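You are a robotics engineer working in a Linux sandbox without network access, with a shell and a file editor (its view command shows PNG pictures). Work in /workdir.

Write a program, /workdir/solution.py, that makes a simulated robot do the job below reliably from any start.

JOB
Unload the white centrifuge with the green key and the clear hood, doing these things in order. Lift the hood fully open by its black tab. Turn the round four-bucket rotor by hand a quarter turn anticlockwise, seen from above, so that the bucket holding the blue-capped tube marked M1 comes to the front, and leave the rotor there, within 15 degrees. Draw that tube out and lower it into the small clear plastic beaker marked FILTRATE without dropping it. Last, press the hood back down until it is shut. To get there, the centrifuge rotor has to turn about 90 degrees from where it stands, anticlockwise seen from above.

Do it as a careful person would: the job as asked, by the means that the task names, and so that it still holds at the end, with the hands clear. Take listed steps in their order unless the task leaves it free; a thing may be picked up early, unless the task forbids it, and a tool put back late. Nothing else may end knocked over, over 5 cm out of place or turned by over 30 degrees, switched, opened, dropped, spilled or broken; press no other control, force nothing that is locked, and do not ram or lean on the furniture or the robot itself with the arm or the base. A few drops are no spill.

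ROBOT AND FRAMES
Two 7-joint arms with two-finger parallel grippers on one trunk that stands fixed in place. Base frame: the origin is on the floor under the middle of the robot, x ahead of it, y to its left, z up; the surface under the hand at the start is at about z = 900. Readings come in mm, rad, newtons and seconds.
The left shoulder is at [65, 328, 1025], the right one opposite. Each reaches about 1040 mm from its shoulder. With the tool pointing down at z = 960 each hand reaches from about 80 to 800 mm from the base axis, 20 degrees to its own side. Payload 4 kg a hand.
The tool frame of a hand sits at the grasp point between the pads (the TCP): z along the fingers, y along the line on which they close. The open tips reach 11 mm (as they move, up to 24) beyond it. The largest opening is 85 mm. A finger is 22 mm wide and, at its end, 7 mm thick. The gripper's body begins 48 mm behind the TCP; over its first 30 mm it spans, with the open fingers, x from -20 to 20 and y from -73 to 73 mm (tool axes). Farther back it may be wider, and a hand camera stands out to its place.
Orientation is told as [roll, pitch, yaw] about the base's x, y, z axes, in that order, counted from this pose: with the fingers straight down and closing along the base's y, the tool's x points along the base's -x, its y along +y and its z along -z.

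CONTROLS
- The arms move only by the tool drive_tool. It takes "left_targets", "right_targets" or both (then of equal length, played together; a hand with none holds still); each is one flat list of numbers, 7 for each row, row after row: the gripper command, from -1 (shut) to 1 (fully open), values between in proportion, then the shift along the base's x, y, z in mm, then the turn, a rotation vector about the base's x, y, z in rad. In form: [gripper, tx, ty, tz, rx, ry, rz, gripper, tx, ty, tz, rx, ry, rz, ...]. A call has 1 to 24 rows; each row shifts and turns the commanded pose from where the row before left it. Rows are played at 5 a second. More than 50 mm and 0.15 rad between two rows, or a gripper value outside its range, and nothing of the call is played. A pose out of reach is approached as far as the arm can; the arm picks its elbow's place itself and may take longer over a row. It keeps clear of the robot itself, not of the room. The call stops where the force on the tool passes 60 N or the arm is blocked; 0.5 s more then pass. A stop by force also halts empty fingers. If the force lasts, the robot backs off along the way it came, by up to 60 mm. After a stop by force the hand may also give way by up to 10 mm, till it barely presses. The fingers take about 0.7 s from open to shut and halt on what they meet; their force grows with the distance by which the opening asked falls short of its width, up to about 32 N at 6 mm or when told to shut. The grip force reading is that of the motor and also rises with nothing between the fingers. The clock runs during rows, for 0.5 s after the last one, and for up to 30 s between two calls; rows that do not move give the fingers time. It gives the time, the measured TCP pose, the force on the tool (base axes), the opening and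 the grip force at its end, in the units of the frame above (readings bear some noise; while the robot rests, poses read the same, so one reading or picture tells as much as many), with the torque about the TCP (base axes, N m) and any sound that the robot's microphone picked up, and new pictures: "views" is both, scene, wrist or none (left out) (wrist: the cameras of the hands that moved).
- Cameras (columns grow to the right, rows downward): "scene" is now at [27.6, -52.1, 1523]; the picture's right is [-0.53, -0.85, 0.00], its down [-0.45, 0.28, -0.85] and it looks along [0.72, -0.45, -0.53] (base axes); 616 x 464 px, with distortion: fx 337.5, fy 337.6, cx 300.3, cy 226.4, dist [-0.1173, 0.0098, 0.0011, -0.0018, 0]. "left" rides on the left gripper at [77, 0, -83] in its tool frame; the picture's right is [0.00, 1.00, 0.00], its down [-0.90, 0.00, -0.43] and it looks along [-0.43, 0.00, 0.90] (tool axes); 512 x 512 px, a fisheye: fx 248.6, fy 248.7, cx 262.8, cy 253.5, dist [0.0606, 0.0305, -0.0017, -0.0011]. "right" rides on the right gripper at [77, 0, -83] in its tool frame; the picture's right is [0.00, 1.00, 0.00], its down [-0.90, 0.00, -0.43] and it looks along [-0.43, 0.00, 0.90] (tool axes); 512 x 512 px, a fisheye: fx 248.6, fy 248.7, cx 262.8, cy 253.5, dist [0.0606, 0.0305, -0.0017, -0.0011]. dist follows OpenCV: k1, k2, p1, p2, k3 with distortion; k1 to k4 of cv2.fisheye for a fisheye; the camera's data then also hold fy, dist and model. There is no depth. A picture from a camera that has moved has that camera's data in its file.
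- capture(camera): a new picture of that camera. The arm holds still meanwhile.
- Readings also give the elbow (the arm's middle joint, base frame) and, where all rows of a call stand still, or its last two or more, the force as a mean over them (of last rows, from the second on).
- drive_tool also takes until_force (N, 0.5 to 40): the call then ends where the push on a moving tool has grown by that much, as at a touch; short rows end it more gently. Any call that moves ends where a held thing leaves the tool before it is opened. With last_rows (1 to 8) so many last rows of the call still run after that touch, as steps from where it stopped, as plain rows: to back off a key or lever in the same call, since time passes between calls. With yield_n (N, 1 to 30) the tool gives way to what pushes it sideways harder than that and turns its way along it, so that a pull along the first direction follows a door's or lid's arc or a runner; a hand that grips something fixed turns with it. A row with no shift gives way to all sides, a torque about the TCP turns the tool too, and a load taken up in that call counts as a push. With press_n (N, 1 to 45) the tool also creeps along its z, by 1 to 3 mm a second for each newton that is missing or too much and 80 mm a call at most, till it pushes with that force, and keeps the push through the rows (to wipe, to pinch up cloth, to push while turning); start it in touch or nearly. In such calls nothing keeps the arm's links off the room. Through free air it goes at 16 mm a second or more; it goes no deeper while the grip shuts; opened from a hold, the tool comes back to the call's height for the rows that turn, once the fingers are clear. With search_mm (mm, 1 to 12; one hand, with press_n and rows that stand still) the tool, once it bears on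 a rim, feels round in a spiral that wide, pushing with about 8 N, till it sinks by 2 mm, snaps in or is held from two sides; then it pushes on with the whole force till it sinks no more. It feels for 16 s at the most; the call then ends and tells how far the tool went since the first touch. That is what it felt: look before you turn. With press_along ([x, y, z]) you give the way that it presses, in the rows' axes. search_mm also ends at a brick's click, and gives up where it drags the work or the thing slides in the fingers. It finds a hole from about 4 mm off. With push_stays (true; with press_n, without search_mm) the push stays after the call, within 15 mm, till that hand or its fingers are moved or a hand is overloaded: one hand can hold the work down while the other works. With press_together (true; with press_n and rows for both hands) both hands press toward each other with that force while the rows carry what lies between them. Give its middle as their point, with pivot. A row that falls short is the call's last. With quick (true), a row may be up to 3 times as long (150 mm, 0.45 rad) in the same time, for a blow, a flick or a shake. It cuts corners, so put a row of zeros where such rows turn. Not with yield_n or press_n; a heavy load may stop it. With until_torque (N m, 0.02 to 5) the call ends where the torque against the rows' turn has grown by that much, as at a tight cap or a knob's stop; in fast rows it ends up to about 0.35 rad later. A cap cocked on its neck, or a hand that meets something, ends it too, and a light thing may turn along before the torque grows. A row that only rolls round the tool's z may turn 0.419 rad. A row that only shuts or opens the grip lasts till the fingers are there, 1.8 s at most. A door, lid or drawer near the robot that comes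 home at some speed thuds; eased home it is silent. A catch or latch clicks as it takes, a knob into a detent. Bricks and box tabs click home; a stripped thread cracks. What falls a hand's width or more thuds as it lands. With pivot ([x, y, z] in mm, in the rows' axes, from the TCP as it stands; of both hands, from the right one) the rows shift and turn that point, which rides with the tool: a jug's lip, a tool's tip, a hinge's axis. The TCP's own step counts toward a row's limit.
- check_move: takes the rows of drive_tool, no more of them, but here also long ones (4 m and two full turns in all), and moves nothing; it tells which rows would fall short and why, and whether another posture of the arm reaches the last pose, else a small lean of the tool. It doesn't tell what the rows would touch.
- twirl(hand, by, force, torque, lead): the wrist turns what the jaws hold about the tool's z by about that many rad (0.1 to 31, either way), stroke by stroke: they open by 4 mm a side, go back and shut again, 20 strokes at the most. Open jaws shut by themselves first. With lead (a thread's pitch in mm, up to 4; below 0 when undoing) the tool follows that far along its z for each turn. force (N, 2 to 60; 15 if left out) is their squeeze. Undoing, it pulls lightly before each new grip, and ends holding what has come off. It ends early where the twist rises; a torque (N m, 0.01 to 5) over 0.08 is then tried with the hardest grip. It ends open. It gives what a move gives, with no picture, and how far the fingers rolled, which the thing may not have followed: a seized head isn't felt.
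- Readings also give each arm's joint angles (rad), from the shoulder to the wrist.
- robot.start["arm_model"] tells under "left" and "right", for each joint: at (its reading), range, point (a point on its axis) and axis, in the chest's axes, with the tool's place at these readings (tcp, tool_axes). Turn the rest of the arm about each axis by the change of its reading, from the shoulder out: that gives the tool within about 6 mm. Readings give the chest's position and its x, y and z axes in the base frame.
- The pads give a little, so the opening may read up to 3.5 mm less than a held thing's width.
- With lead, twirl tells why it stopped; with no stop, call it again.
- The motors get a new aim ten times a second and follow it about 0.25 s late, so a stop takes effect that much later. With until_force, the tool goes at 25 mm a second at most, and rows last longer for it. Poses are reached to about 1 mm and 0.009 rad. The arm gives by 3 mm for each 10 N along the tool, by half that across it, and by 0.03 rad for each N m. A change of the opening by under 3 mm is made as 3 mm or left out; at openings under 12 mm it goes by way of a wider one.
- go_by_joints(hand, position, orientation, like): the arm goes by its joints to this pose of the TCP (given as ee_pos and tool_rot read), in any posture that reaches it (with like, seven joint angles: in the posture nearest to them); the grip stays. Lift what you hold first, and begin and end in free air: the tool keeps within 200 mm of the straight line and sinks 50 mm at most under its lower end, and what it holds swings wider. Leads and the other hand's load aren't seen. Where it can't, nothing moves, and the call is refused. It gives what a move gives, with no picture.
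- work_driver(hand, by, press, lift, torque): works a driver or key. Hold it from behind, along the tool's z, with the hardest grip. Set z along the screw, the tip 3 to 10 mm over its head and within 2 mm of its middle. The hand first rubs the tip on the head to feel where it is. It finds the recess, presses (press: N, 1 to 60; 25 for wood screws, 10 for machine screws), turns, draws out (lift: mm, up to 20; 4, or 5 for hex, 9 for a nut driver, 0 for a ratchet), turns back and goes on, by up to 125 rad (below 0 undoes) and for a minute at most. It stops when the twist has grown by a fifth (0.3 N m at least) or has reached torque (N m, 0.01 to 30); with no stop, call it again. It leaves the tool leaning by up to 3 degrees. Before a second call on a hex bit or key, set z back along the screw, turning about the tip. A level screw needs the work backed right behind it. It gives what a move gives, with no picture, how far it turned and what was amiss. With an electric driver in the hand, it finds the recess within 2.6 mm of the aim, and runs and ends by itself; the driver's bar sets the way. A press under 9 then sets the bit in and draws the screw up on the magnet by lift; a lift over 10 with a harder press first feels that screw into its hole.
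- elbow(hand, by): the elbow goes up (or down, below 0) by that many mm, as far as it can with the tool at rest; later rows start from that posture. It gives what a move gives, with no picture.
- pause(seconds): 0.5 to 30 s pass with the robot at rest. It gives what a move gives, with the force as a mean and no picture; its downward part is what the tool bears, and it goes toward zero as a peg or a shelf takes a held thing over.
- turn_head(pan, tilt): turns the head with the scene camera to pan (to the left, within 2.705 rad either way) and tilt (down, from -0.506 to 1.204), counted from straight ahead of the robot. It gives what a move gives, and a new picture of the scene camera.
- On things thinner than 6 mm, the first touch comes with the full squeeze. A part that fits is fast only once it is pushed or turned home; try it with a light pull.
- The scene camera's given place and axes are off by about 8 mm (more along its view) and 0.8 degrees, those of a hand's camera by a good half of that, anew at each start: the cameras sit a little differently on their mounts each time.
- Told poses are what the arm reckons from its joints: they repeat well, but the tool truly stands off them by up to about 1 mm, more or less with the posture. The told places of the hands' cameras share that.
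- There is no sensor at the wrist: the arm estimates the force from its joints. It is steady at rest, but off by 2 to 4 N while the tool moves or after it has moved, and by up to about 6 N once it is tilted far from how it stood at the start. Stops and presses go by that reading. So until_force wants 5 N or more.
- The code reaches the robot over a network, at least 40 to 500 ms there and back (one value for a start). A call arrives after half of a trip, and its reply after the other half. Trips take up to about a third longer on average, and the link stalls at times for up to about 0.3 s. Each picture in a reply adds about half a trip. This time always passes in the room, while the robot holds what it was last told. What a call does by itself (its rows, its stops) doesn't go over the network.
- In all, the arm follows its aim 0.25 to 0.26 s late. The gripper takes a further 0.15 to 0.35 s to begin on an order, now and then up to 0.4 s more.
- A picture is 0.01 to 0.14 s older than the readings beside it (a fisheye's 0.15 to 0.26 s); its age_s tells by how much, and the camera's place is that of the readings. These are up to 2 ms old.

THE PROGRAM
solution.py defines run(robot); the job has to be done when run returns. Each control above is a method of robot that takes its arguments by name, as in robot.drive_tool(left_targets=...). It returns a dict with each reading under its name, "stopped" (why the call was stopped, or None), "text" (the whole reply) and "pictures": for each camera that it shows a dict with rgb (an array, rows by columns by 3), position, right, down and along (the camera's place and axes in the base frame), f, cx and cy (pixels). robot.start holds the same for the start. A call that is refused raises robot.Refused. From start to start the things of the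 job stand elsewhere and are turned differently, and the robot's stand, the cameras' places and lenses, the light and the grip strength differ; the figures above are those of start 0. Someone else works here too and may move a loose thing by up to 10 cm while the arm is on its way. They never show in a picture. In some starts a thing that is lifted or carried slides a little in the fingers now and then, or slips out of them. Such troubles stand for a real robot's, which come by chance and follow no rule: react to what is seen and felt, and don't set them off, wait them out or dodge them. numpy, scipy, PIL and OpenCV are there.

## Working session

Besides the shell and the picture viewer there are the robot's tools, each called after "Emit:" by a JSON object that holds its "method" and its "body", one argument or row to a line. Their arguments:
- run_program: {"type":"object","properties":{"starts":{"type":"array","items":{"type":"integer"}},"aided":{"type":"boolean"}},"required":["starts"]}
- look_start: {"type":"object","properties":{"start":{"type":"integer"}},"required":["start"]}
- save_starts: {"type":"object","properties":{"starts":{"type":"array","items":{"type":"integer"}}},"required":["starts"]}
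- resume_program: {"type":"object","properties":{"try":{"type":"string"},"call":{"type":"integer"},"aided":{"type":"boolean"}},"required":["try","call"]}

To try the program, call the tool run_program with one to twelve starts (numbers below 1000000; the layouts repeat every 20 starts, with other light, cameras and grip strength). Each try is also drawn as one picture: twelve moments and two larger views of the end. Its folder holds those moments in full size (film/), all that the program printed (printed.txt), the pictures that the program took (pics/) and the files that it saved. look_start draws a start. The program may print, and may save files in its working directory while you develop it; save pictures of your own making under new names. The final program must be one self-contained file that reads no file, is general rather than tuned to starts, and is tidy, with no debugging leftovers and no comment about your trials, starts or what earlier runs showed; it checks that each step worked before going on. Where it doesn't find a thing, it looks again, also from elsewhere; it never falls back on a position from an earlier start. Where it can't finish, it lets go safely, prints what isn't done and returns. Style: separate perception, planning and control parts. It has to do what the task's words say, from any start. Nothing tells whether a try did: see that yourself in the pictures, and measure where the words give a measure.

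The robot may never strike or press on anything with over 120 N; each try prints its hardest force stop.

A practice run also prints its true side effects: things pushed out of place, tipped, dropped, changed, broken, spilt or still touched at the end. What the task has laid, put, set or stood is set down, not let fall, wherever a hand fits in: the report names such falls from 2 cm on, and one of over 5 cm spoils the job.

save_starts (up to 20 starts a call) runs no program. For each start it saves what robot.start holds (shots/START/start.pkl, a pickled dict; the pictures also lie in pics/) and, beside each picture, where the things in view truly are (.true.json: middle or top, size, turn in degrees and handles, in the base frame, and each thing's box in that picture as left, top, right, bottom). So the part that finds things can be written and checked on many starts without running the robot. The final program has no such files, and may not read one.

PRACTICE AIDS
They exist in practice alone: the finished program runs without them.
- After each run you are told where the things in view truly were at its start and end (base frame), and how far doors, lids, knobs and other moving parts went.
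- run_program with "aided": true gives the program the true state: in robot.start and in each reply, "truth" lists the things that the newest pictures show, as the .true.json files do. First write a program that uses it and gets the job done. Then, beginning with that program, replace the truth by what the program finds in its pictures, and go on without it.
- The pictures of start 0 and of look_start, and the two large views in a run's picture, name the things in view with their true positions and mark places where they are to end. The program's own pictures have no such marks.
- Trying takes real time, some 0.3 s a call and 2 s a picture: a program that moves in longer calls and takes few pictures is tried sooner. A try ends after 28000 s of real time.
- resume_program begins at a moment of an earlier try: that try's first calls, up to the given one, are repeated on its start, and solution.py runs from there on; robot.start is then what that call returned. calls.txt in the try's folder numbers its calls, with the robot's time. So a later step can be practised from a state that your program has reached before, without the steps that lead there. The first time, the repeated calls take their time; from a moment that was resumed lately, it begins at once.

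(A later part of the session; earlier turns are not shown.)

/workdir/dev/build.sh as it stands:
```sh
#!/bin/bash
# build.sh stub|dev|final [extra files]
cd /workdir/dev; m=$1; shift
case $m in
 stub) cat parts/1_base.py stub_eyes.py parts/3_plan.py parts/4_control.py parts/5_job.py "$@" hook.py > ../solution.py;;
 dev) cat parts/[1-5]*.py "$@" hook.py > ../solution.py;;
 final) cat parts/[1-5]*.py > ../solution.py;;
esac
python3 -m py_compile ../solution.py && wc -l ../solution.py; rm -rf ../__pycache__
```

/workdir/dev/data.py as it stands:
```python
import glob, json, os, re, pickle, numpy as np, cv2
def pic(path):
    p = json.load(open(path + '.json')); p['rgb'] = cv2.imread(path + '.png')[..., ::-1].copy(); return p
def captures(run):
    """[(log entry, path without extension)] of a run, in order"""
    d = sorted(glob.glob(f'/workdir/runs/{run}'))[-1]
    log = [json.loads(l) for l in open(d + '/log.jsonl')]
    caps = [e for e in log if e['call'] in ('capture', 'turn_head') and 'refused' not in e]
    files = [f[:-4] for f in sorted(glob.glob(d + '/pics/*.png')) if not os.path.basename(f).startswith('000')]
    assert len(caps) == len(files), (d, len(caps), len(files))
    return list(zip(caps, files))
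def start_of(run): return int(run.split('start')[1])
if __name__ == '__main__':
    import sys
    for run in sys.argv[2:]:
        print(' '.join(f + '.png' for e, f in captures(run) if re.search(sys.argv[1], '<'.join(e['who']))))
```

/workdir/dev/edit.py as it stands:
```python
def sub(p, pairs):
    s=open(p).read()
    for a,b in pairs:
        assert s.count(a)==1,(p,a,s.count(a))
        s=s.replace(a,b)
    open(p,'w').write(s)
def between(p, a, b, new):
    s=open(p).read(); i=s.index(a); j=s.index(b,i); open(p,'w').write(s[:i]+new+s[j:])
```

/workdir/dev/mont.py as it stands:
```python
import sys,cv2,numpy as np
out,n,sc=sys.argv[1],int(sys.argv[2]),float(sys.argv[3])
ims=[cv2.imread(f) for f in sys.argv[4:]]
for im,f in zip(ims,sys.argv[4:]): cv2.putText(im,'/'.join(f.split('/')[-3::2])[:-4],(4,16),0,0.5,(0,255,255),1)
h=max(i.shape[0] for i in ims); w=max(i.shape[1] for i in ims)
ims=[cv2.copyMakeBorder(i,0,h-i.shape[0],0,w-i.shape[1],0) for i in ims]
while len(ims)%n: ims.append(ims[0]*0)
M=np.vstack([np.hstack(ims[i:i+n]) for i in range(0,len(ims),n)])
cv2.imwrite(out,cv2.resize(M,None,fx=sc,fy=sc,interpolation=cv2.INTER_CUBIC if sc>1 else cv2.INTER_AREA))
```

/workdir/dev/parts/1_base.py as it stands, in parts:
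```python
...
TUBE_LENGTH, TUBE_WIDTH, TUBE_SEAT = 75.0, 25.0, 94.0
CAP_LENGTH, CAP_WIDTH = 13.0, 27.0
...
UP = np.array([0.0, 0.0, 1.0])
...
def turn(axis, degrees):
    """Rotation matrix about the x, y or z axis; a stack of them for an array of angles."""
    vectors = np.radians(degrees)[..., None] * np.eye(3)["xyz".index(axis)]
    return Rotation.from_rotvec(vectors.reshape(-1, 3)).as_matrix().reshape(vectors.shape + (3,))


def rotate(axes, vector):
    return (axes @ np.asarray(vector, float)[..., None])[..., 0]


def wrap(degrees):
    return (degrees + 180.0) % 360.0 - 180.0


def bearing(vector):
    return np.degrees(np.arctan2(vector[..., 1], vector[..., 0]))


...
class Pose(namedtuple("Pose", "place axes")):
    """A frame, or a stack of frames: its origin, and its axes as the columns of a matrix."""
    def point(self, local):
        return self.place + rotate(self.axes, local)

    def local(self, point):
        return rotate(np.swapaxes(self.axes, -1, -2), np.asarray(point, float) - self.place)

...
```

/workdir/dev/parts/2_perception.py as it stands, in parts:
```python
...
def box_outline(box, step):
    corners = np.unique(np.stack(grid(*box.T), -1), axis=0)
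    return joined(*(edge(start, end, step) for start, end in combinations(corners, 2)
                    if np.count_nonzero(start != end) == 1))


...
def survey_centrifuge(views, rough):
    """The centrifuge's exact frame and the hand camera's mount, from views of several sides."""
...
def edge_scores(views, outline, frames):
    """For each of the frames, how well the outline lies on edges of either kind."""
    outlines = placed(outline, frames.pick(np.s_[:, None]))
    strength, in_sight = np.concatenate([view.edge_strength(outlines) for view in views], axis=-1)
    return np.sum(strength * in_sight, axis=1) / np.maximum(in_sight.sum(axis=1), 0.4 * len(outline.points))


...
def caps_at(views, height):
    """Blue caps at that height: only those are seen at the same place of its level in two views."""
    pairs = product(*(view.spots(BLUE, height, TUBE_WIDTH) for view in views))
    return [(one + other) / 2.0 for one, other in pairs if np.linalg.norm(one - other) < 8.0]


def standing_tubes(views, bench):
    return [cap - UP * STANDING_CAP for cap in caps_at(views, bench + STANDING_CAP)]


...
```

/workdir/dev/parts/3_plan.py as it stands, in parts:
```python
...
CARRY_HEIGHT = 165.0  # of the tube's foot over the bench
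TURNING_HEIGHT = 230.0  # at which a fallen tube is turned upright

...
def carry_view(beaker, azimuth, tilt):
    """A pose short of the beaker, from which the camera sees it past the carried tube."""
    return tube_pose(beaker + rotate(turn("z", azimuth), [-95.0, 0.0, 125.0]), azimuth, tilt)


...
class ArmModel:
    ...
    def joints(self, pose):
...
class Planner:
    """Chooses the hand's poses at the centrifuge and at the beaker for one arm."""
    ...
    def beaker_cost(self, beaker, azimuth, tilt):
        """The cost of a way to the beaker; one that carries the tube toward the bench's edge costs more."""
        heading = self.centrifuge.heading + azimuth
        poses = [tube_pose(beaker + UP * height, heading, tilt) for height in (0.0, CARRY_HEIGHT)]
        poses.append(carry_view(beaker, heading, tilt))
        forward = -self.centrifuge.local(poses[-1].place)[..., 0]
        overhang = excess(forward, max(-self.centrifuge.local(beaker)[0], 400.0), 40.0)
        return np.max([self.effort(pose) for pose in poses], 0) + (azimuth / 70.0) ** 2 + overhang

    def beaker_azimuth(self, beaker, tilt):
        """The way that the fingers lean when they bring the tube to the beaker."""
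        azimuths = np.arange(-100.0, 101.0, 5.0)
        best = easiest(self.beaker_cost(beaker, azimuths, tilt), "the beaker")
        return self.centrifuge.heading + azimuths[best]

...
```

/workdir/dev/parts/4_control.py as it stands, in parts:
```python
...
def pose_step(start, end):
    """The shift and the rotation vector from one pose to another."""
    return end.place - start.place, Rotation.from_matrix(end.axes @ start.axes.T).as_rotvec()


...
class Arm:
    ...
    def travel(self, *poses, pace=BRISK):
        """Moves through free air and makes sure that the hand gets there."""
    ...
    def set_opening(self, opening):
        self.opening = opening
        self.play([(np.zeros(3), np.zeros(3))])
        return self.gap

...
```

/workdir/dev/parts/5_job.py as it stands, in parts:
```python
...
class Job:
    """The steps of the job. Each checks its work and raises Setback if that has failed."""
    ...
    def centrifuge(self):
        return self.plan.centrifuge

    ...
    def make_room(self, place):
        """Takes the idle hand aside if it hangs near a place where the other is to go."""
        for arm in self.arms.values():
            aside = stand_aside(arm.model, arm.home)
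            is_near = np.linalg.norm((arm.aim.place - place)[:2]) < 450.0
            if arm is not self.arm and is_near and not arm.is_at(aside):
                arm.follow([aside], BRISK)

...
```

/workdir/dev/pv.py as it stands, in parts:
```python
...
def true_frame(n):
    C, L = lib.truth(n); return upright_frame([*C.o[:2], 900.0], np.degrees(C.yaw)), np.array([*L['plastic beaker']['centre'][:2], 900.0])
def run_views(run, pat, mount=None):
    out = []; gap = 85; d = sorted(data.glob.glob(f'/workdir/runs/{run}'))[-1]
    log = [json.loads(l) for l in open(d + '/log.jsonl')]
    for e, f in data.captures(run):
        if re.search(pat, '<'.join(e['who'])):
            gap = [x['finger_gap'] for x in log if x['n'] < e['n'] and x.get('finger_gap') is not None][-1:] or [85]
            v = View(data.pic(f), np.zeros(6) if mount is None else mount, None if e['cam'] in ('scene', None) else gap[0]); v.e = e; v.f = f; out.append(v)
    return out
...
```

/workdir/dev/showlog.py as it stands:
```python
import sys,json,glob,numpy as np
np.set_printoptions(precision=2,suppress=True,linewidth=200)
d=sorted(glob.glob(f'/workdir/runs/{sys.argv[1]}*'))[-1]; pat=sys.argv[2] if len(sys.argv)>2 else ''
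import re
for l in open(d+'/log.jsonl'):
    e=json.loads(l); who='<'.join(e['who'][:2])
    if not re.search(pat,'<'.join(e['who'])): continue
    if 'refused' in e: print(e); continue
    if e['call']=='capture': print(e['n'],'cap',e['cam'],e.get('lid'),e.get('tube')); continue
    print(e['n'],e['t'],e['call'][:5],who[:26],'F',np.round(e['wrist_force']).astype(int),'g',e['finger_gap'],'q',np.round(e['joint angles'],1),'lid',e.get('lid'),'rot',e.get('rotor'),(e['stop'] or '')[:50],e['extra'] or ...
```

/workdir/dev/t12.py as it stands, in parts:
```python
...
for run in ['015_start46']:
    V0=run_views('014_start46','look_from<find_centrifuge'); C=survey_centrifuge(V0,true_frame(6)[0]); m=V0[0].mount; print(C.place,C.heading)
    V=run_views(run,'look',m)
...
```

```bash
cd /workdir/dev; python3 - <<'E'
from edit import *
sub('parts/3_plan.py',[('max(-self.centrifuge.local(beaker)[0], 400.0)','max(-self.centrifuge.local(beaker)[0], WORK_AREA)'),
('TURNING_HEIGHT = 230.0','WORK_AREA = 400.0  # so far in front of the rotor a carried tube is taken to be over the bench\nTURNING_HEIGHT = 230.0')])
E
cat > x_slip.py <<'E'

import random as _random
_face = Job.face_beaker
def _dropping(self):
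    if not getattr(self, 'dropped', False):
        self.dropped = True
        share = _random.SystemRandom().uniform(0.35, 1.0)
        self.make_room(self.beaker)
        goal = carry_view(self.beaker, self.plan.beaker_azimuth(self.beaker, self.tilt), self.tilt)
        shift, swing = pose_step(self.arm.aim, goal)
        self.arm.travel(Pose(self.arm.aim.place + share * shift, Rotation.from_rotvec(share * swing).as_matrix() @ self.arm.aim.axes))
        print('test: opening the fingers at', self.centrifuge.local(self.arm.aim.place).round())
        self.arm.set_opening(CAP_WIDTH + 4.0); self.arm.set_opening(0.0)
    return _face(self)
Job.face_beaker = _dropping
_lying = Planner.lying_grasp
def _ly(self, tube, beaker, standing):
    print('test: lying tube', tube.point(UP * 37.5).round(), 'C', self.centrifuge.local(tube.point(UP * 37.5)).round(), 'dir', round(float(wrap(bearing(tube.axes[:, 2]) - self.centrifuge.heading))), 'standing', [self.centrifuge.local(s)[:2].round().tolist() for s in standing])
    r = _lying(self, tube, beaker, standing); print('test: tilt', r[1], 'joints', self.arm.joints(r[0]).round(1)); return r
Planner.lying_grasp = _ly
E
./build.sh dev x_slip.py
```

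```text
1442 ../solution.py
```

Emit:
{"method": "run_program", "body": {
  "starts": [1,6,10,2,7],
  "aided": true
}}

```text
start 1: the program ran to its end; ended at 228 s after 123 calls; force stops 0; side effects: spin tube was dropped, not set down; picture: runs/019_start1/film.png
truly, at the start (base frame, mm): centrifuge lid middle [737.0, 568.0, 1047.0], turned to -0.0 degrees (shut 0.0, open 88.0); centrifuge rotor middle [739.0, 569.0, 996.0], turned to -0.0 degrees (shut 0.0, open 360.0); centrifuge tube middle [705.0, 603.0, 1031.0], turned 135.0 degrees; plastic beaker middle [711.0, 89.0, 935.0], turned -133.0 degrees; centrifuge tube middle [445.0, 460.0, 941.0], turned -51.0 degrees; centrifuge tube middle [412.0, 493.0, 941.0], turned -41.0 degrees; centrifuge tube middle [380.0, 525.0, 941.0], turned -43.0 degrees; tube rack middle [396.0, 509.0, 915.0], turned -45.0 degrees; centrifuge start key middle [680.0, 425.0, 963.0], slid to -0.0 (shut 0.0, open 3.0); water bath start key middle [384.0, 695.0, 959.0], slid to -0.0 (shut 0.0, open 3.0); water bath temp dial middle [327.0, 737.0, 961.0], turned to 0.0 degrees (shut 0.0, open 180.0)
truly, at the end (base frame, mm): centrifuge lid middle [841.0, 671.0, 1099.0], turned to 77.2 degrees (shut 0.0, open 88.0); centrifuge rotor middle [739.0, 569.0, 996.0], turned to 89.4 degrees (shut 0.0, open 360.0); centrifuge tube middle [627.0, 270.0, 937.0], turned -168.0 degrees; plastic beaker middle [711.0, 89.0, 935.0], turned -133.0 degrees; microfibre cloth middle [144.0, 708.0, 901.0], its own corners [[-76.0, 729.0, 866.0], [153.0, 501.0, 862.0], [367.0, 703.0, 903.0], [145.0, 930.0, 905.0]], 96% lying open; water bath temp dial middle [327.0, 737.0, 961.0], turned to 0.0 degrees (shut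 0.0, open 180.0); water bath start key middle [384.0, 695.0, 959.0], slid to -0.0 (shut 0.0, open 3.0); water bath hood middle [411.0, 864.0, 1061.0], turned to -0.0 degrees (shut 0.0, open 88.0); centrifuge tube middle [380.0, 525.0, 941.0], turned -43.0 degrees; centrifuge tube middle [412.0, 493.0, 941.0], turned -41.0 degrees; tube rack middle [396.0, 509.0, 915.0], turned -45.0 degrees
truly, parts that move: centrifuge lid turns from 0 (shut) to 88 (open) degrees: -0 at the start, -0 to 86.5 on the way, 77.2 at the end; centrifuge rotor turns from 0 (shut) to 360 (open) degrees: -0 at the start, -0.4 to 89.4 on the way, 89.4 at the end; centrifuge start key slides from 0 (shut) to 3 (open) mm: -0 at the start, -0 to -0 on the way, -0 at the end; water bath start key slides from 0 (shut) to 3 (open) mm: -0 at the start, -0 to -0 on the way, -0 at the end; water bath temp dial turns from 0 (shut) to 180 (open) degrees: 0 at the start, 0 to 0 on the way, 0 at the end; mud bench third unit top drawer slides from 0 (shut) to 400 (open) mm: 0 at the start, 0 to 0 on the way, 0 at the end; filter vent valve turns from 0 (shut) to 90 (open) degrees: 90 at the start, 90 to 90 on the way, 90 at the end; water bath hood turns from 0 (shut) to 88 (open) degrees: -0 at the start, -0 to -0 on the way, -0 at the end
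test: opening the fingers at [-296. -127.  226.]
Setback: the tube slipped out.
Stopped: the tube is lost. Not done: move the tube to the beaker, check the rotor, shut the hood.

start 6: the program ran to its end; ended at 231 s after 125 calls; force stops 0; side effects: spin tube was dropped, not set down; picture: runs/019_start6/film.png
truly, at the start (base frame, mm): centrifuge lid middle [709.0, -525.0, 1047.0], turned to -0.0 degrees (shut 0.0, open 88.0); centrifuge rotor middle [711.0, -527.0, 996.0], turned to -0.0 degrees (shut 0.0, open 360.0); centrifuge tube middle [745.0, -493.0, 1031.0], turned 45.0 degrees; plastic beaker middle [288.0, -477.0, 935.0], turned -103.0 degrees; centrifuge start key middle [567.0, -468.0, 963.0], slid to -0.0 (shut 0.0, open 3.0); centrifuge tube middle [602.0, -233.0, 941.0], turned -141.0 degrees; centrifuge tube middle [634.0, -200.0, 941.0], turned -131.0 degrees; tube rack middle [651.0, -184.0, 915.0], turned -135.0 degrees; mud bench third unit top drawer middle [398.0, -468.0, 768.0], slid to 0.0 (shut 0.0, open 400.0); centrifuge tube middle [667.0, -168.0, 941.0], turned -133.0 degrees; centrifuge middle [686.0, -502.0, 968.0], turned -135.0 degrees
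truly, at the end (base frame, mm): centrifuge lid middle [813.0, -629.0, 1099.0], turned to 77.4 degrees (shut 0.0, open 88.0); centrifuge rotor middle [711.0, -527.0, 996.0], turned to 91.5 degrees (shut 0.0, open 360.0); centrifuge tube middle [416.0, -399.0, 937.0], turned 98.0 degrees; plastic beaker middle [288.0, -477.0, 935.0], turned -103.0 degrees; filter pump switch middle [277.0, -800.0, 965.0], turned to 0.0 degrees (shut 0.0, open 90.0); filter vent valve middle [324.0, -833.0, 1021.0], turned to 90.0 degrees (shut 0.0, open 90.0)
truly, parts that move: centrifuge lid turns from 0 (shut) to 88 (open) degrees: -0 at the start, -0 to 86.6 on the way, 77.4 at the end; centrifuge rotor turns from 0 (shut) to 360 (open) degrees: -0 at the start, -0 to 91.5 on the way, 91.5 at the end; centrifuge start key slides from 0 (shut) to 3 (open) mm: -0 at the start, -0 to -0 on the way, -0 at the end; mud bench third unit top drawer slides from 0 (shut) to 400 (open) mm: 0 at the start, 0 to 0 on the way, 0 at the end; water bath start key slides from 0 (shut) to 3 (open) mm: -0 at the start, -0 to -0 on the way, -0 at the end; water bath temp dial turns from 0 (shut) to 180 (open) degrees: 0 at the start, 0 to 0 on the way, 0 at the end; water bath hood turns from 0 (shut) to 88 (open) degrees: -0 at the start, -0 to -0 on the way, -0 at the end; filter pump switch turns from 0 (shut) to 90 (open) degrees: 0 at the start, 0 to 0 on the way, 0 at the end
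test: opening the fingers at [-302. -118.  225.]
Setback: the tube slipped out.
Stopped: the tube is lost. Not done: move the tube to the beaker, check the rotor, shut the hood.

start 10: the program ran to its end; ended at 386 s after 196 calls; force stops 0; side effects: none; picture: runs/019_start10/film.png
truly, at the start (base frame, mm): centrifuge lid middle [709.0, -525.0, 1047.0], turned to -0.0 degrees (shut 0.0, open 88.0); centrifuge rotor middle [711.0, -527.0, 996.0], turned to -0.0 degrees (shut 0.0, open 360.0); centrifuge tube middle [745.0, -493.0, 1031.0], turned 45.0 degrees; plastic beaker middle [228.0, -474.0, 935.0], turned -12.0 degrees; centrifuge start key middle [567.0, -468.0, 963.0], slid to -0.0 (shut 0.0, open 3.0); centrifuge tube middle [602.0, -233.0, 941.0], turned -141.0 degrees; centrifuge tube middle [634.0, -200.0, 941.0], turned -131.0 degrees; tube rack middle [651.0, -184.0, 915.0], turned -135.0 degrees; mud bench third unit top drawer middle [398.0, -468.0, 768.0], slid to 0.0 (shut 0.0, open 400.0); centrifuge tube middle [667.0, -168.0, 941.0], turned -133.0 degrees; centrifuge middle [686.0, -502.0, 968.0], turned -135.0 degrees
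truly, at the end (base frame, mm): centrifuge lid middle [813.0, -629.0, 1099.0], turned to 77.4 degrees (shut 0.0, open 88.0); centrifuge rotor middle [711.0, -527.0, 996.0], turned to 88.0 degrees (shut 0.0, open 360.0); centrifuge tube middle [145.0, -521.0, 937.0], turned -134.0 degrees; plastic beaker middle [228.0, -474.0, 935.0], turned -12.0 degrees; filter pump switch middle [277.0, -800.0, 965.0], turned to 0.0 degrees (shut 0.0, open 90.0); filter vent valve middle [324.0, -833.0, 1021.0], turned to 90.0 degrees (shut 0.0, open 90.0)
truly, parts that move: centrifuge lid turns from 0 (shut) to 88 (open) degrees: -0 at the start, -0 to 86.5 on the way, 77.4 at the end; centrifuge rotor turns from 0 (shut) to 360 (open) degrees: -0 at the start, -1.1 to 88 on the way, 88 at the end; centrifuge start key slides from 0 (shut) to 3 (open) mm: -0 at the start, -0 to -0 on the way, -0 at the end; mud bench third unit top drawer slides from 0 (shut) to 400 (open) mm: 0 at the start, 0 to 0 on the way, 0 at the end; water bath start key slides from 0 (shut) to 3 (open) mm: -0 at the start, -0 to -0 on the way, -0 at the end; filter vent valve turns from 0 (shut) to 90 (open) degrees: 90 at the start, 90 to 90 on the way, 90 at the end; water bath temp dial turns from 0 (shut) to 180 (open) degrees: 0 at the start, 0 to 0 on the way, 0 at the end; water bath hood turns from 0 (shut) to 88 (open) degrees: -0 at the start, -0 to -0 on the way, -0 at the end
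test: opening the fingers at [-285. -195.  229.]
Setback: the tube slipped out.
test: lying tube [ 407. -510.  913.] C [-226. -204.   14.] dir -19 standing [[-285.0, 134.0]]
test: tilt 78.0 joints [-0.6  0.5  0.   1.6 -0.1  1.2 -0.5]
Setback: the beaker does not stay in its place.
Stopped: the tube is lost. Not done: move the tube to the beaker, check the rotor, shut the hood.

start 2: the program ran to its end; ended at 485 s after 250 calls; force stops 0; side effects: none; picture: runs/019_start2/film.png
truly, at the start (base frame, mm): centrifuge lid middle [525.0, 780.0, 1047.0], turned to -0.0 degrees (shut 0.0, open 88.0); centrifuge rotor middle [527.0, 781.0, 996.0], turned to -0.0 degrees (shut 0.0, open 360.0); centrifuge tube middle [493.0, 815.0, 1031.0], turned 135.0 degrees; plastic beaker middle [566.0, 387.0, 935.0], turned -35.0 degrees; centrifuge tube middle [200.0, 705.0, 941.0], turned -41.0 degrees; centrifuge tube middle [233.0, 672.0, 941.0], turned -51.0 degrees; centrifuge tube middle [168.0, 738.0, 941.0], turned -43.0 degrees; tube rack middle [184.0, 721.0, 915.0], turned -45.0 degrees; water bath start key middle [171.0, 907.0, 959.0], slid to -0.0 (shut 0.0, open 3.0); water bath temp dial middle [115.0, 949.0, 961.0], turned to 0.0 degrees (shut 0.0, open 180.0); centrifuge start key middle [468.0, 637.0, 963.0], slid to -0.0 (shut 0.0, open 3.0); centrifuge middle [502.0, 757.0, 968.0], turned -45.0 degrees; microfibre cloth middle [-68.0, 920.0, 901.0], its own corners [[-288.0, 941.0, 866.0], [-59.0, 713.0, 862.0], [155.0, 915.0, 903.0], [-67.0, 1142.0, 905.0]], 96% lying open; water bath hood middle [199.0, 1076.0, 1061.0], turned to -0.0 degrees (shut 0.0, open 88.0)
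truly, at the end (base frame, mm): centrifuge lid middle [629.0, 884.0, 1099.0], turned to 77.3 degrees (shut 0.0, open 88.0); centrifuge rotor middle [527.0, 781.0, 996.0], turned to 90.2 degrees (shut 0.0, open 360.0); centrifuge tube middle [551.0, 294.0, 937.0], turned -10.0 degrees; plastic beaker middle [623.0, 408.0, 935.0], turned -30.0 degrees; centrifuge tube middle [168.0, 738.0, 941.0], turned -43.0 degrees; centrifuge tube middle [200.0, 705.0, 941.0], turned -41.0 degrees; centrifuge tube middle [233.0, 672.0, 941.0], turned -51.0 degrees; tube rack middle [184.0, 721.0, 915.0], turned -45.0 degrees; water bath start key middle [171.0, 907.0, 959.0], slid to -0.0 (shut 0.0, open 3.0); water bath temp dial middle [115.0, 949.0, 961.0], turned to 0.0 degrees (shut 0.0, open 180.0); water bath hood middle [199.0, 1076.0, 1061.0], turned to -0.0 degrees (shut 0.0, open 88.0); microfibre cloth middle [-68.0, 920.0, 901.0], its own corners [[-288.0, 941.0, 866.0], [-59.0, 713.0, 862.0], [155.0, 915.0, 903.0], [-67.0, 1142.0, 905.0]], 96% lying open
truly, parts that move: centrifuge lid turns from 0 (shut) to 88 (open) degrees: -0 at the start, -0 to 86.5 on the way, 77.3 at the end; centrifuge rotor turns from 0 (shut) to 360 (open) degrees: -0 at the start, -0.7 to 90.2 on the way, 90.2 at the end; water bath start key slides from 0 (shut) to 3 (open) mm: -0 at the start, -0 to -0 on the way, -0 at the end; water bath temp dial turns from 0 (shut) to 180 (open) degrees: 0 at the start, 0 to 0 on the way, 0 at the end; centrifuge start key slides from 0 (shut) to 3 (open) mm: -0 at the start, -0 to -0 on the way, -0 at the end; water bath hood turns from 0 (shut) to 88 (open) degrees: -0 at the start, -0 to -0 on the way, -0 at the end; mud bench third unit top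 drawer slides from 0 (shut) to 400 (open) mm: 0 at the start, 0 to 0 on the way, 0 at the end; filter vent valve turns from 0 (shut) to 90 (open) degrees: 90 at the start, 90 to 90 on the way, 90 at the end
test: opening the fingers at [-323. -260.  215.]
Setback: the tube slipped out.
test: lying tube [522. 334. 914.] C [-320. -311.   14.] dir -89 standing []
test: tilt 78.0 joints [0.1 0.6 0.  1.4 0.1 1.3 0.7]
Setback: the beaker does not stay in its place.
Setback: the fallen tube does not lie still.
Setback: the fallen tube does not lie still.
Setback: the fallen tube does not lie still.
Stopped: too many setbacks. Not done: move the tube to the beaker, check the rotor, shut the hood.

start 7: the program ran to its end; ended at 333 s after 162 calls; force stops 0; side effects: none; picture: runs/019_start7/film.png
truly, at the start (base frame, mm): centrifuge lid middle [873.0, 230.0, 1047.0], turned to -0.0 degrees (shut 0.0, open 88.0); centrifuge rotor middle [875.0, 230.0, 996.0], turned to -0.0 degrees (shut 0.0, open 360.0); centrifuge tube middle [875.0, 278.0, 1031.0], turned 90.0 degrees; plastic beaker middle [583.0, -145.0, 935.0], turned -158.0 degrees; centrifuge tube middle [590.0, 361.0, 941.0], turned -96.0 degrees; centrifuge tube middle [590.0, 407.0, 941.0], turned -86.0 degrees; centrifuge tube middle [590.0, 453.0, 941.0], turned -88.0 degrees; tube rack middle [590.0, 430.0, 915.0], turned -90.0 degrees; filter pump switch middle [761.0, -270.0, 965.0], turned to 0.0 degrees (shut 0.0, open 90.0); centrifuge start key middle [732.0, 170.0, 963.0], slid to -0.0 (shut 0.0, open 3.0); water bath start key middle [712.0, 570.0, 959.0], slid to -0.0 (shut 0.0, open 3.0)
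truly, at the end (base frame, mm): centrifuge lid middle [873.0, 230.0, 1047.0], turned to -0.0 degrees (shut 0.0, open 88.0); centrifuge rotor middle [875.0, 230.0, 996.0], turned to 88.7 degrees (shut 0.0, open 360.0); centrifuge tube middle [581.0, -147.0, 941.0], turned 100.0 degrees; plastic beaker middle [582.0, -146.0, 935.0], turned -159.0 degrees; centrifuge start key middle [731.0, 170.0, 963.0], slid to -0.0 (shut 0.0, open 3.0); centrifuge tube middle [590.0, 361.0, 941.0], turned -96.0 degrees; centrifuge tube middle [590.0, 407.0, 941.0], turned -86.0 degrees; centrifuge middle [840.0, 230.0, 968.0], turned -90.0 degrees; centrifuge tube middle [590.0, 453.0, 941.0], turned -88.0 degrees; tube rack middle [590.0, 430.0, 915.0], turned -90.0 degrees; water bath start key middle [712.0, 570.0, 959.0], slid to -0.0 (shut 0.0, open 3.0); mud bench third unit top drawer middle [612.0, 50.0, 768.0], slid to 0.0 (shut 0.0, open 400.0)
truly, parts that move: centrifuge lid turns from 0 (shut) to 88 (open) degrees: -0 at the start, -0 to 86.5 on the way, -0 at the end; centrifuge rotor turns from 0 (shut) to 360 (open) degrees: -0 at the start, -0 to 88.7 on the way, 88.7 at the end; filter pump switch turns from 0 (shut) to 90 (open) degrees: 0 at the start, 0 to 0 on the way, 0 at the end; centrifuge start key slides from 0 (shut) to 3 (open) mm: -0 at the start, -0 to -0 on the way, -0 at the end; water bath start key slides from 0 (shut) to 3 (open) mm: -0 at the start, -0 to -0 on the way, -0 at the end; mud bench third unit top drawer slides from 0 (shut) to 400 (open) mm: 0 at the start, 0 to 0 on the way, 0 at the end; filter vent valve turns from 0 (shut) to 90 (open) degrees: 90 at the start, 90 to 90 on the way, 90 at the end; water bath temp dial turns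 from 0 (shut) to 180 (open) degrees: 0 at the start, 0 to 0 on the way, 0 at the end
test: opening the fingers at [-346. -286.  215.]
Setback: the tube slipped out.
test: lying tube [532. -11. 913.] C [-343. -241.   14.] dir 94 standing []
test: tilt 58.0 joints [ 0.3  0.6  0.   1.6 -0.7  0.9 -1.5]
Done.
```

```bash
cd /workdir/dev; python3 - <<'E'
import json,glob
for run in ('019_start2','019_start10'):
    L=[json.loads(l) for l in open(f'/workdir/runs/{run}/log.jsonl')]
    last=None
    for e in L:
        b=e.get('beaker')
        if b!=last: print(run,e['n'],e['t'],e['call'],e['who'][:3],b,e['ee_pos']); last=b
    print([ (e['n'],e['who'][0],e.get('stop') or e.get('refused')) for e in L if e.get('stop') or 'refused' in e])
E
python3 showlog.py 019_start2 'pick_up|let_go' | cut -c1-250 | head -50;  python3 data.py find_fallen 019_start2 | tr ' ' '\n' | wc -l
```

```text
019_start2 1 2.1 drive_tool ['take_posture', 'find_centrifuge', 'attempt'] [566.0, 387.0, 935.0] [164.0, 655.1, 1210.2]
019_start2 114 235.7 drive_tool ['take_cap', 'pick_up_tube', 'move_tube'] [623.0, 408.0, 935.0] [549.7, 307.6, 961.5]
[(154, 'let_go', "stopped in row 17 (left hand): the force on the tool changed by as much as was asked; the commanded pose now lies on the row's line, as far along as the tool got")]
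019_start10 1 2.0 drive_tool ['take_posture', 'find_centrifuge', 'attempt'] [228.0, -474.0, 935.0] [373.4, -335.2, 1210.3]
[(156, 'let_go', "stopped in row 17 (right hand): the force on the tool changed by as much as was asked; the commanded pose now lies on the row's line, as far along as the tool got")]
85 181.7 drive let_go<take_stock F [ 0 -2  2] g 17.9 q [-0.1  0.1 -0.4  1.6  0.5  1.2 -1.3] lid 77.3 rot 90.2  
86 184.8 drive let_go<take_stock F [ 1 -1 -2] g 17.9 q [-0.   0.1 -0.4  1.3  0.5  1.5 -1.2] lid 77.3 rot 90.2  
104 215.9 drive look_from<look_down_on F [ 0 -2  0] g 85.1 q [-0.2 -0.4  0.4  1.8  0.2  1.5 -0.2] lid 77.3 rot 90.2  
105 cap left 77.3 [[[522.0, 337.0, 913.0], 90]]
106 218.3 drive look_from<look_down_on F [-1  0  0] g 85.1 q [-0.2 -0.4  0.1  1.8  0.1  1.5 -0.4] lid 77.3 rot 90.2  
107 cap left 77.3 [[[522.0, 337.0, 913.0], 90]]
108 222.2 drive look_from<look_down_on F [ 0 -2  1] g 85.1 q [ 0.2  0.3 -0.5  1.3  0.7  1.5 -1.5] lid 77.3 rot 90.2  
109 cap left 77.3 [[[522.0, 337.0, 913.0], 90]]
110 224.6 drive look_from<look_down_on F [ 1 -2  2] g 85.1 q [ 0.   0.1 -0.5  1.6  0.5  1.4 -1.3] lid 77.3 rot 90.2  
111 cap left 77.3 [[[522.0, 337.0, 913.0], 90]]
112 231.8 go_by pick_up_tube<move_tube F [-1 -1  2] g 85.1 q [ 0.1  0.6 -0.   0.7  0.2  2.   0.8] lid 77.3 rot 90.2  
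113 233.1 pause pick_up_tube<move_tube F [-1 -1  2] g 85.1 q [ 0.1  0.6 -0.   0.7  0.2  2.   0.8] lid 77.3 rot 90.2  
114 235.7 drive take_cap<pick_up_tube F [-1 -2  2] g 45.3 q [ 0.1  0.6 -0.   1.3  0.1  1.4  0.7] lid 77.3 rot 90.2  
115 238.4 drive take_cap<pick_up_tube F [0 0 3] g 45.3 q [ 0.1  0.6 -0.   1.4  0.2  1.3  0.7] lid 77.3 rot 90.2  
116 239.9 drive take_cap<pick_up_tube F [ 0 -1  1] g 27.1 q [ 0.1  0.6 -0.   1.4  0.2  1.3  0.7] lid 77.3 rot 90.2  
117 244.2 drive take_cap<pick_up_tube F [ 0 -3 -1] g 27.1 q [ 0.1  0.5 -0.   1.1  0.2  1.6  0.7] lid 77.3 rot 90.2  
118 248.4 drive take_cap<pick_up_tube F [-2 -2  1] g 27.1 q [ 0.1  0.6 -0.   0.7  0.2  2.   0.8] lid 77.3 rot 90.2  
119 258.3 go_by pick_up_tube<move_tube F [-1 -2  0] g 27.1 q [ 0.7  0.7  0.   1.2  1.2  1.9 -2.1] lid 77.3 rot 90.2  
120 259.4 pause pick_up_tube<move_tube F [-1 -2  0] g 27.1 q [ 0.7  0.7  0.   1.2  1.2  1.9 -2.1] lid 77.3 rot 90.2  
151 309.2 drive let_go<take_stock F [ 0 -2  0] g 27.1 q [ 0.6  0.4  0.6  1.2  0.2  1.3 -0.9] lid 77.3 rot 90.2  
152 314.1 drive let_go<take_stock F [ 0 -2  0] g 26.9 q [ 1.1  0.9  0.8  1.4  0.7  1.5 -2. ] lid 77.3 rot 90.2  
153 318.4 drive let_go<take_stock F [-2 -2  0] g 26.9 q [ 1.1  1.   0.8  1.4  0.6  1.4 -2.1] lid 77.3 rot 90.2  
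154 322.5 drive let_go<take_stock F [ 0 -2  2] g 26.9 q [ 1.1  1.1  0.8  1.4  0.6  1.4 -2.2] lid 77.3 rot 90.2 stopped in row 17 (left hand): the force on the to 
155 324.1 drive let_go<take_stock F [ 0 -2  1] g 44.9 q [ 1.1  1.1  0.8  1.4  0.6  1.4 -2.2] lid 77.3 rot 90.2  
156 327.2 drive let_go<take_stock F [-2 -4  0] g 44.9 q [ 1.2  1.1  0.8  1.2  0.6  1.6 -2. ] lid 77.3 rot 90.2  
175 365.4 drive look_from<look_down_on F [0 0 3] g 85.1 q [-0.4 -0.4  0.3  1.8  0.2  1.5 -0.1] lid 77.3 rot 90.2  
176 cap left 77.3 [[[551.0, 294.0, 937.0], 0]]
177 367.7 drive look_from<look_down_on F [-1 -1  0] g 85.1 q [-0.4 -0.3  0.   1.8  0.1  1.5 -0.4] lid 77.3 rot 90.2  
178 cap left 77.3 [[[551.0, 294.0, 937.0], 0]]
179 370.7 drive look_from<look_down_on F [-1 -2 -1] g 85.1 q [-0.3 -0.1 -0.5  1.7  0.4  1.3 -1.1] lid 77.3 rot 90.2  
180 cap left 77.3 [[[551.0, 294.0, 937.0], 0]]
181 373.0 drive look_from<look_down_on F [ 1 -2  1] g 85.1 q [-0.1  0.2 -0.6  1.5  0.6  1.4 -1.4] lid 77.3 rot 90.2  
182 cap left 77.3 [[[551.0, 294.0, 937.0], 0]]
183 378.0 drive look_from<look_down_on F [ 0 -2  1] g 85.1 q [-0.2 -0.5  0.7  1.9  0.2  1.1  0.2] lid 77.3 rot 90.2  
184 cap left 77.3 [[[551.0, 294.0, 937.0], 0]]
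185 380.3 drive look_from<look_down_on F [ 0 -1 -1] g 85.1 q [-0.1 -0.5  1.1  1.7  0.2  1.2  0.4] lid 77.3 rot 90.2  
186 cap left 77.3 [[[551.0, 294.0, 937.0], 0]]
187 381.4 drive let_go<take_stock F [ 0 -1 -1] g 85.1 q [-0.1 -0.5  1.1  1.7  0.2  1.2  0.4] lid 77.3 rot 90.2  
188 384.5 drive let_go<take_stock F [ 0 -1 -1] g 85.1 q [-0.1 -0.5  1.1  1.4  0.2  1.5  0.4] lid 77.3 rot 90.2  
205 414.3 drive look_from<look_down_on F [ 0 -1  0] g 85.1 q [-0.2 -0.5  0.4  1.8  0.2  1.5 -0.2] lid 77.3 rot 90.2  
206 cap left 77.3 [[[551.0, 294.0, 937.0], 0]]
207 416.6 drive look_from<look_down_on F [-1 -1  0] g 85.1 q [-0.2 -0.4  0.1  1.8  0.2  1.5 -0.5] lid 77.3 rot 90.2  
208 cap left 77.3 [[[551.0, 294.0, 937.0], 0]]
209 419.7 drive look_from<look_down_on F [0 1 0] g 85.1 q [-0.1 -0.1 -0.4  1.7  0.4  1.3 -1.1] lid 77.3 rot 90.2  
210 cap left 77.3 [[[551.0, 294.0, 937.0], 0]]
211 422.0 drive look_from<look_down_on F [-2 -1  0] g 85.1 q [ 0.   0.2 -0.5  1.5  0.6  1.4 -1.4] lid 77.3 rot 90.2  
212 cap left 77.3 [[[551.0, 294.0, 937.0], 0]]
213 427.0 drive look_from<look_down_on F [-1 -1  0] g 85.1 q [-0.1 -0.6  0.8  1.9  0.4  1.2 -0. ] lid 77.3 rot 90.2  
214 428.3 pause look_from<look_down_on F [-1 -1  0] g 85.1 q [-0.1 -0.6  0.8  1.9  0.4  1.2 -0. ] lid 77.3 rot 90.2  
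215 429.7 drive look_from<look_down_on F [-2 -1  0] g 85.1 q [-0.  -0.6  0.8  1.9  0.4  1.2 -0. ] lid 77.3 rot 90.2  
22
```

```bash
cd /workdir/dev; cat > t14.py <<'E'
from pv import *
import sys
run=sys.argv[1]
V0=run_views(run,'look_from<find_centrifuge'); C=survey_centrifuge(V0,true_frame(data.start_of(run)%20)[0]); m=V0[0].mount
V=run_views(run,'find_fallen',m); b=C.place[2]; print('bench',b)
axes = turn("z", np.arange(0.0, 360.0, 2.0)) @ turn("y", 90.0)
sides = np.array([[0.0, -TUBE_WIDTH / 2.0, 0.0], [0.0, TUBE_WIDTH / 2.0, TUBE_LENGTH - CAP_LENGTH]])
for a,c in zip(V[::2],V[1::2]):
    print(a.e['n'],'cam',C.local(a.told.place)[:2].round(),C.local(c.told.place)[:2].round(),'truth',[(C.local(t[0]).round(),t[1]) for t in a.e.get('tube',[])],'standing',[C.local(s)[:2].round() for s in standing_tubes([a,c],b)])
    for cap in caps_at([a,c],b+13.5):
        fr=Pose(cap - rotate(axes, UP * (TUBE_LENGTH - CAP_LENGTH / 2.0)), axes); s=edge_scores([a,c],box_outline(sides,2.0),fr)
        print('    low cap',C.local(cap).round(),round(s.max(),2),'dir',wrap(2*np.argmax(s)-C.heading).round(), 'second',round(s[np.abs(wrap(2.*(np.arange(180)-np.argmax(s))))>25].max(),2))
E
for r in 019_start2 019_start10 019_start7 019_start1 019_start6; do echo $r; python3 t14.py $r | sed 's/array//g' | head -14; done; python3 mont.py /workdir/tmp/m.png 2 1 $(python3 data.py find_fallen 019_start2 | tr ' ' '\n' | sed -n '7,10p')
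```

```text
019_start2
bench 900.080951725778
105 cam [-362.   50.] [-362.  -50.] truth [(([-318., -309.,   13.]), 90)] standing [([-284.,  132.]), ([-284.,  179.]), ([-284.,  225.])]
    low cap [-318. -350.   14.] 0.35 dir -91.0 second 0.08
109 cam [-360. -406.] [-360. -306.] truth [(([-318., -309.,   13.]), 90)] standing []
    low cap [-319. -342.   14.] 0.37 dir -89.0 second 0.1
176 cam [-363.   49.] [-362.  -50.] truth [(([-328., -360.,   37.]), 0)] standing [([-284.,  133.]), ([-284.,  179.]), ([-285.,  225.])]
180 cam [-342. -231.] [-342. -330.] truth [(([-328., -360.,   37.]), 0)] standing [([-329., -361.])]
    low cap [-276.  205.   14.] 0.28 dir 83.0 second 0.1
184 cam [-317.  160.] [-317.  260.] truth [(([-328., -360.,   37.]), 0)] standing [([-285.,  177.]), ([-285.,  223.]), ([-285.,  130.])]
206 cam [-363.   50.] [-363.  -50.] truth [(([-328., -360.,   37.]), 0)] standing [([-284.,  132.]), ([-284.,  178.]), ([-285.,  224.])]
210 cam [-343. -230.] [-343. -330.] truth [(([-328., -360.,   37.]), 0)] standing [([-329., -361.])]
    low cap [-275.  205.   14.] 0.34 dir 83.0 second 0.08
216 cam [-315.  160.] [-315.  260.] truth [(([-328., -360.,   37.]), 0)] standing [([-284.,  177.]), ([-285.,  223.]), ([-285.,  130.])]
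238 cam [-362.   50.] [-362.  -50.] truth [(([-328., -360.,   37.]), 0)] standing [([-284.,  132.]), ([-285.,  178.]), ([-285.,  224.])]
019_start10
bench 899.3769012200321
104 cam [-361.   49.] [-360.  -51.] truth [(([-226., -205.,   14.]), 90)] standing [([-285.,  131.]), ([-285.,  177.]), ([-285.,  223.])]
    low cap [-194. -217.   14.] 0.48 dir -19.0 second 0.11
108 cam [-227. -270.] [-228. -170.] truth [(([-226., -205.,   14.]), 90)] standing [([-285.,  134.])]
    low cap [-197. -214.   14.] 0.43 dir -19.0 second 0.06
178 cam [-360.   51.] [-360.  -49.] truth [(([-403., -398.,   38.]), 0)] standing [([-285.,  131.]), ([-285.,  177.]), ([-285.,  223.])]
182 cam [-340. -229.] [-340. -328.] truth [(([-403., -398.,   38.]), 0)] standing [([-404., -396.])]
187 cam [-340.  332.] [-340.  232.] truth [(([-403., -398.,   38.]), 0)] standing [([-285.,  128.])]
192 cam [-340. -467.] [-340. -568.] truth [(([-403., -398.,   38.]), 0)] standing [([-403., -395.])]
019_start7
bench 899.4410007175497
102 cam [-360.   51.] [-360.  -50.] truth [(([-341., -240.,   14.]), 90)] standing [([-285.,  177.]), ([-285.,  131.]), ([-285.,  223.])]
    low cap [-345. -211.   13.] 0.23 dir 96.0 second 0.11
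106 cam [-385. -254.] [-386. -154.] truth [(([-341., -240.,   14.]), 90)] standing []
    low cap [-345. -210.   13.] 0.48 dir 94.0 second 0.07
019_start1
bench 898.2730088143312
100 cam [-360.   50.] [-360.  -52.] truth [(([-291., -132.,   39.]), 0)] standing [([-285.,  178.]), ([-285.,  132.]), ([-285.,  224.]), ([-292., -131.])]
104 cam [-340. -231.] [-341. -332.] truth [(([-291., -132.,   39.]), 0)] standing [([-291., -133.])]
109 cam [-341.  329.] [-342.  228.] truth [(([-291., -132.,   39.]), 0)] standing [([-285.,  222.]), ([-286.,  176.]), ([-286.,  129.])]
114 cam [-341. -469.] [-340.  569.] truth [(([-291., -132.,   39.]), 0)] standing []
019_start6
bench 901.6955593857247
107 cam [-362.   50.] [-361.  -50.] truth [(([-296., -120.,   35.]), 0)] standing [([-285.,  176.]), ([-284.,  130.]), ([-285.,  221.]), ([-299., -119.])]
111 cam [-341. -231.] [-342. -330.] truth [(([-296., -120.,   35.]), 0)] standing [([-296., -122.])]
116 cam [-341.  330.] [-340.  230.] truth [(([-296., -120.,   35.]), 0)] standing [([-289.,  128.])]
121 cam [-341. -470.] [-340. -570.] truth [(([-296., -120.,   35.]), 0)] standing []
```

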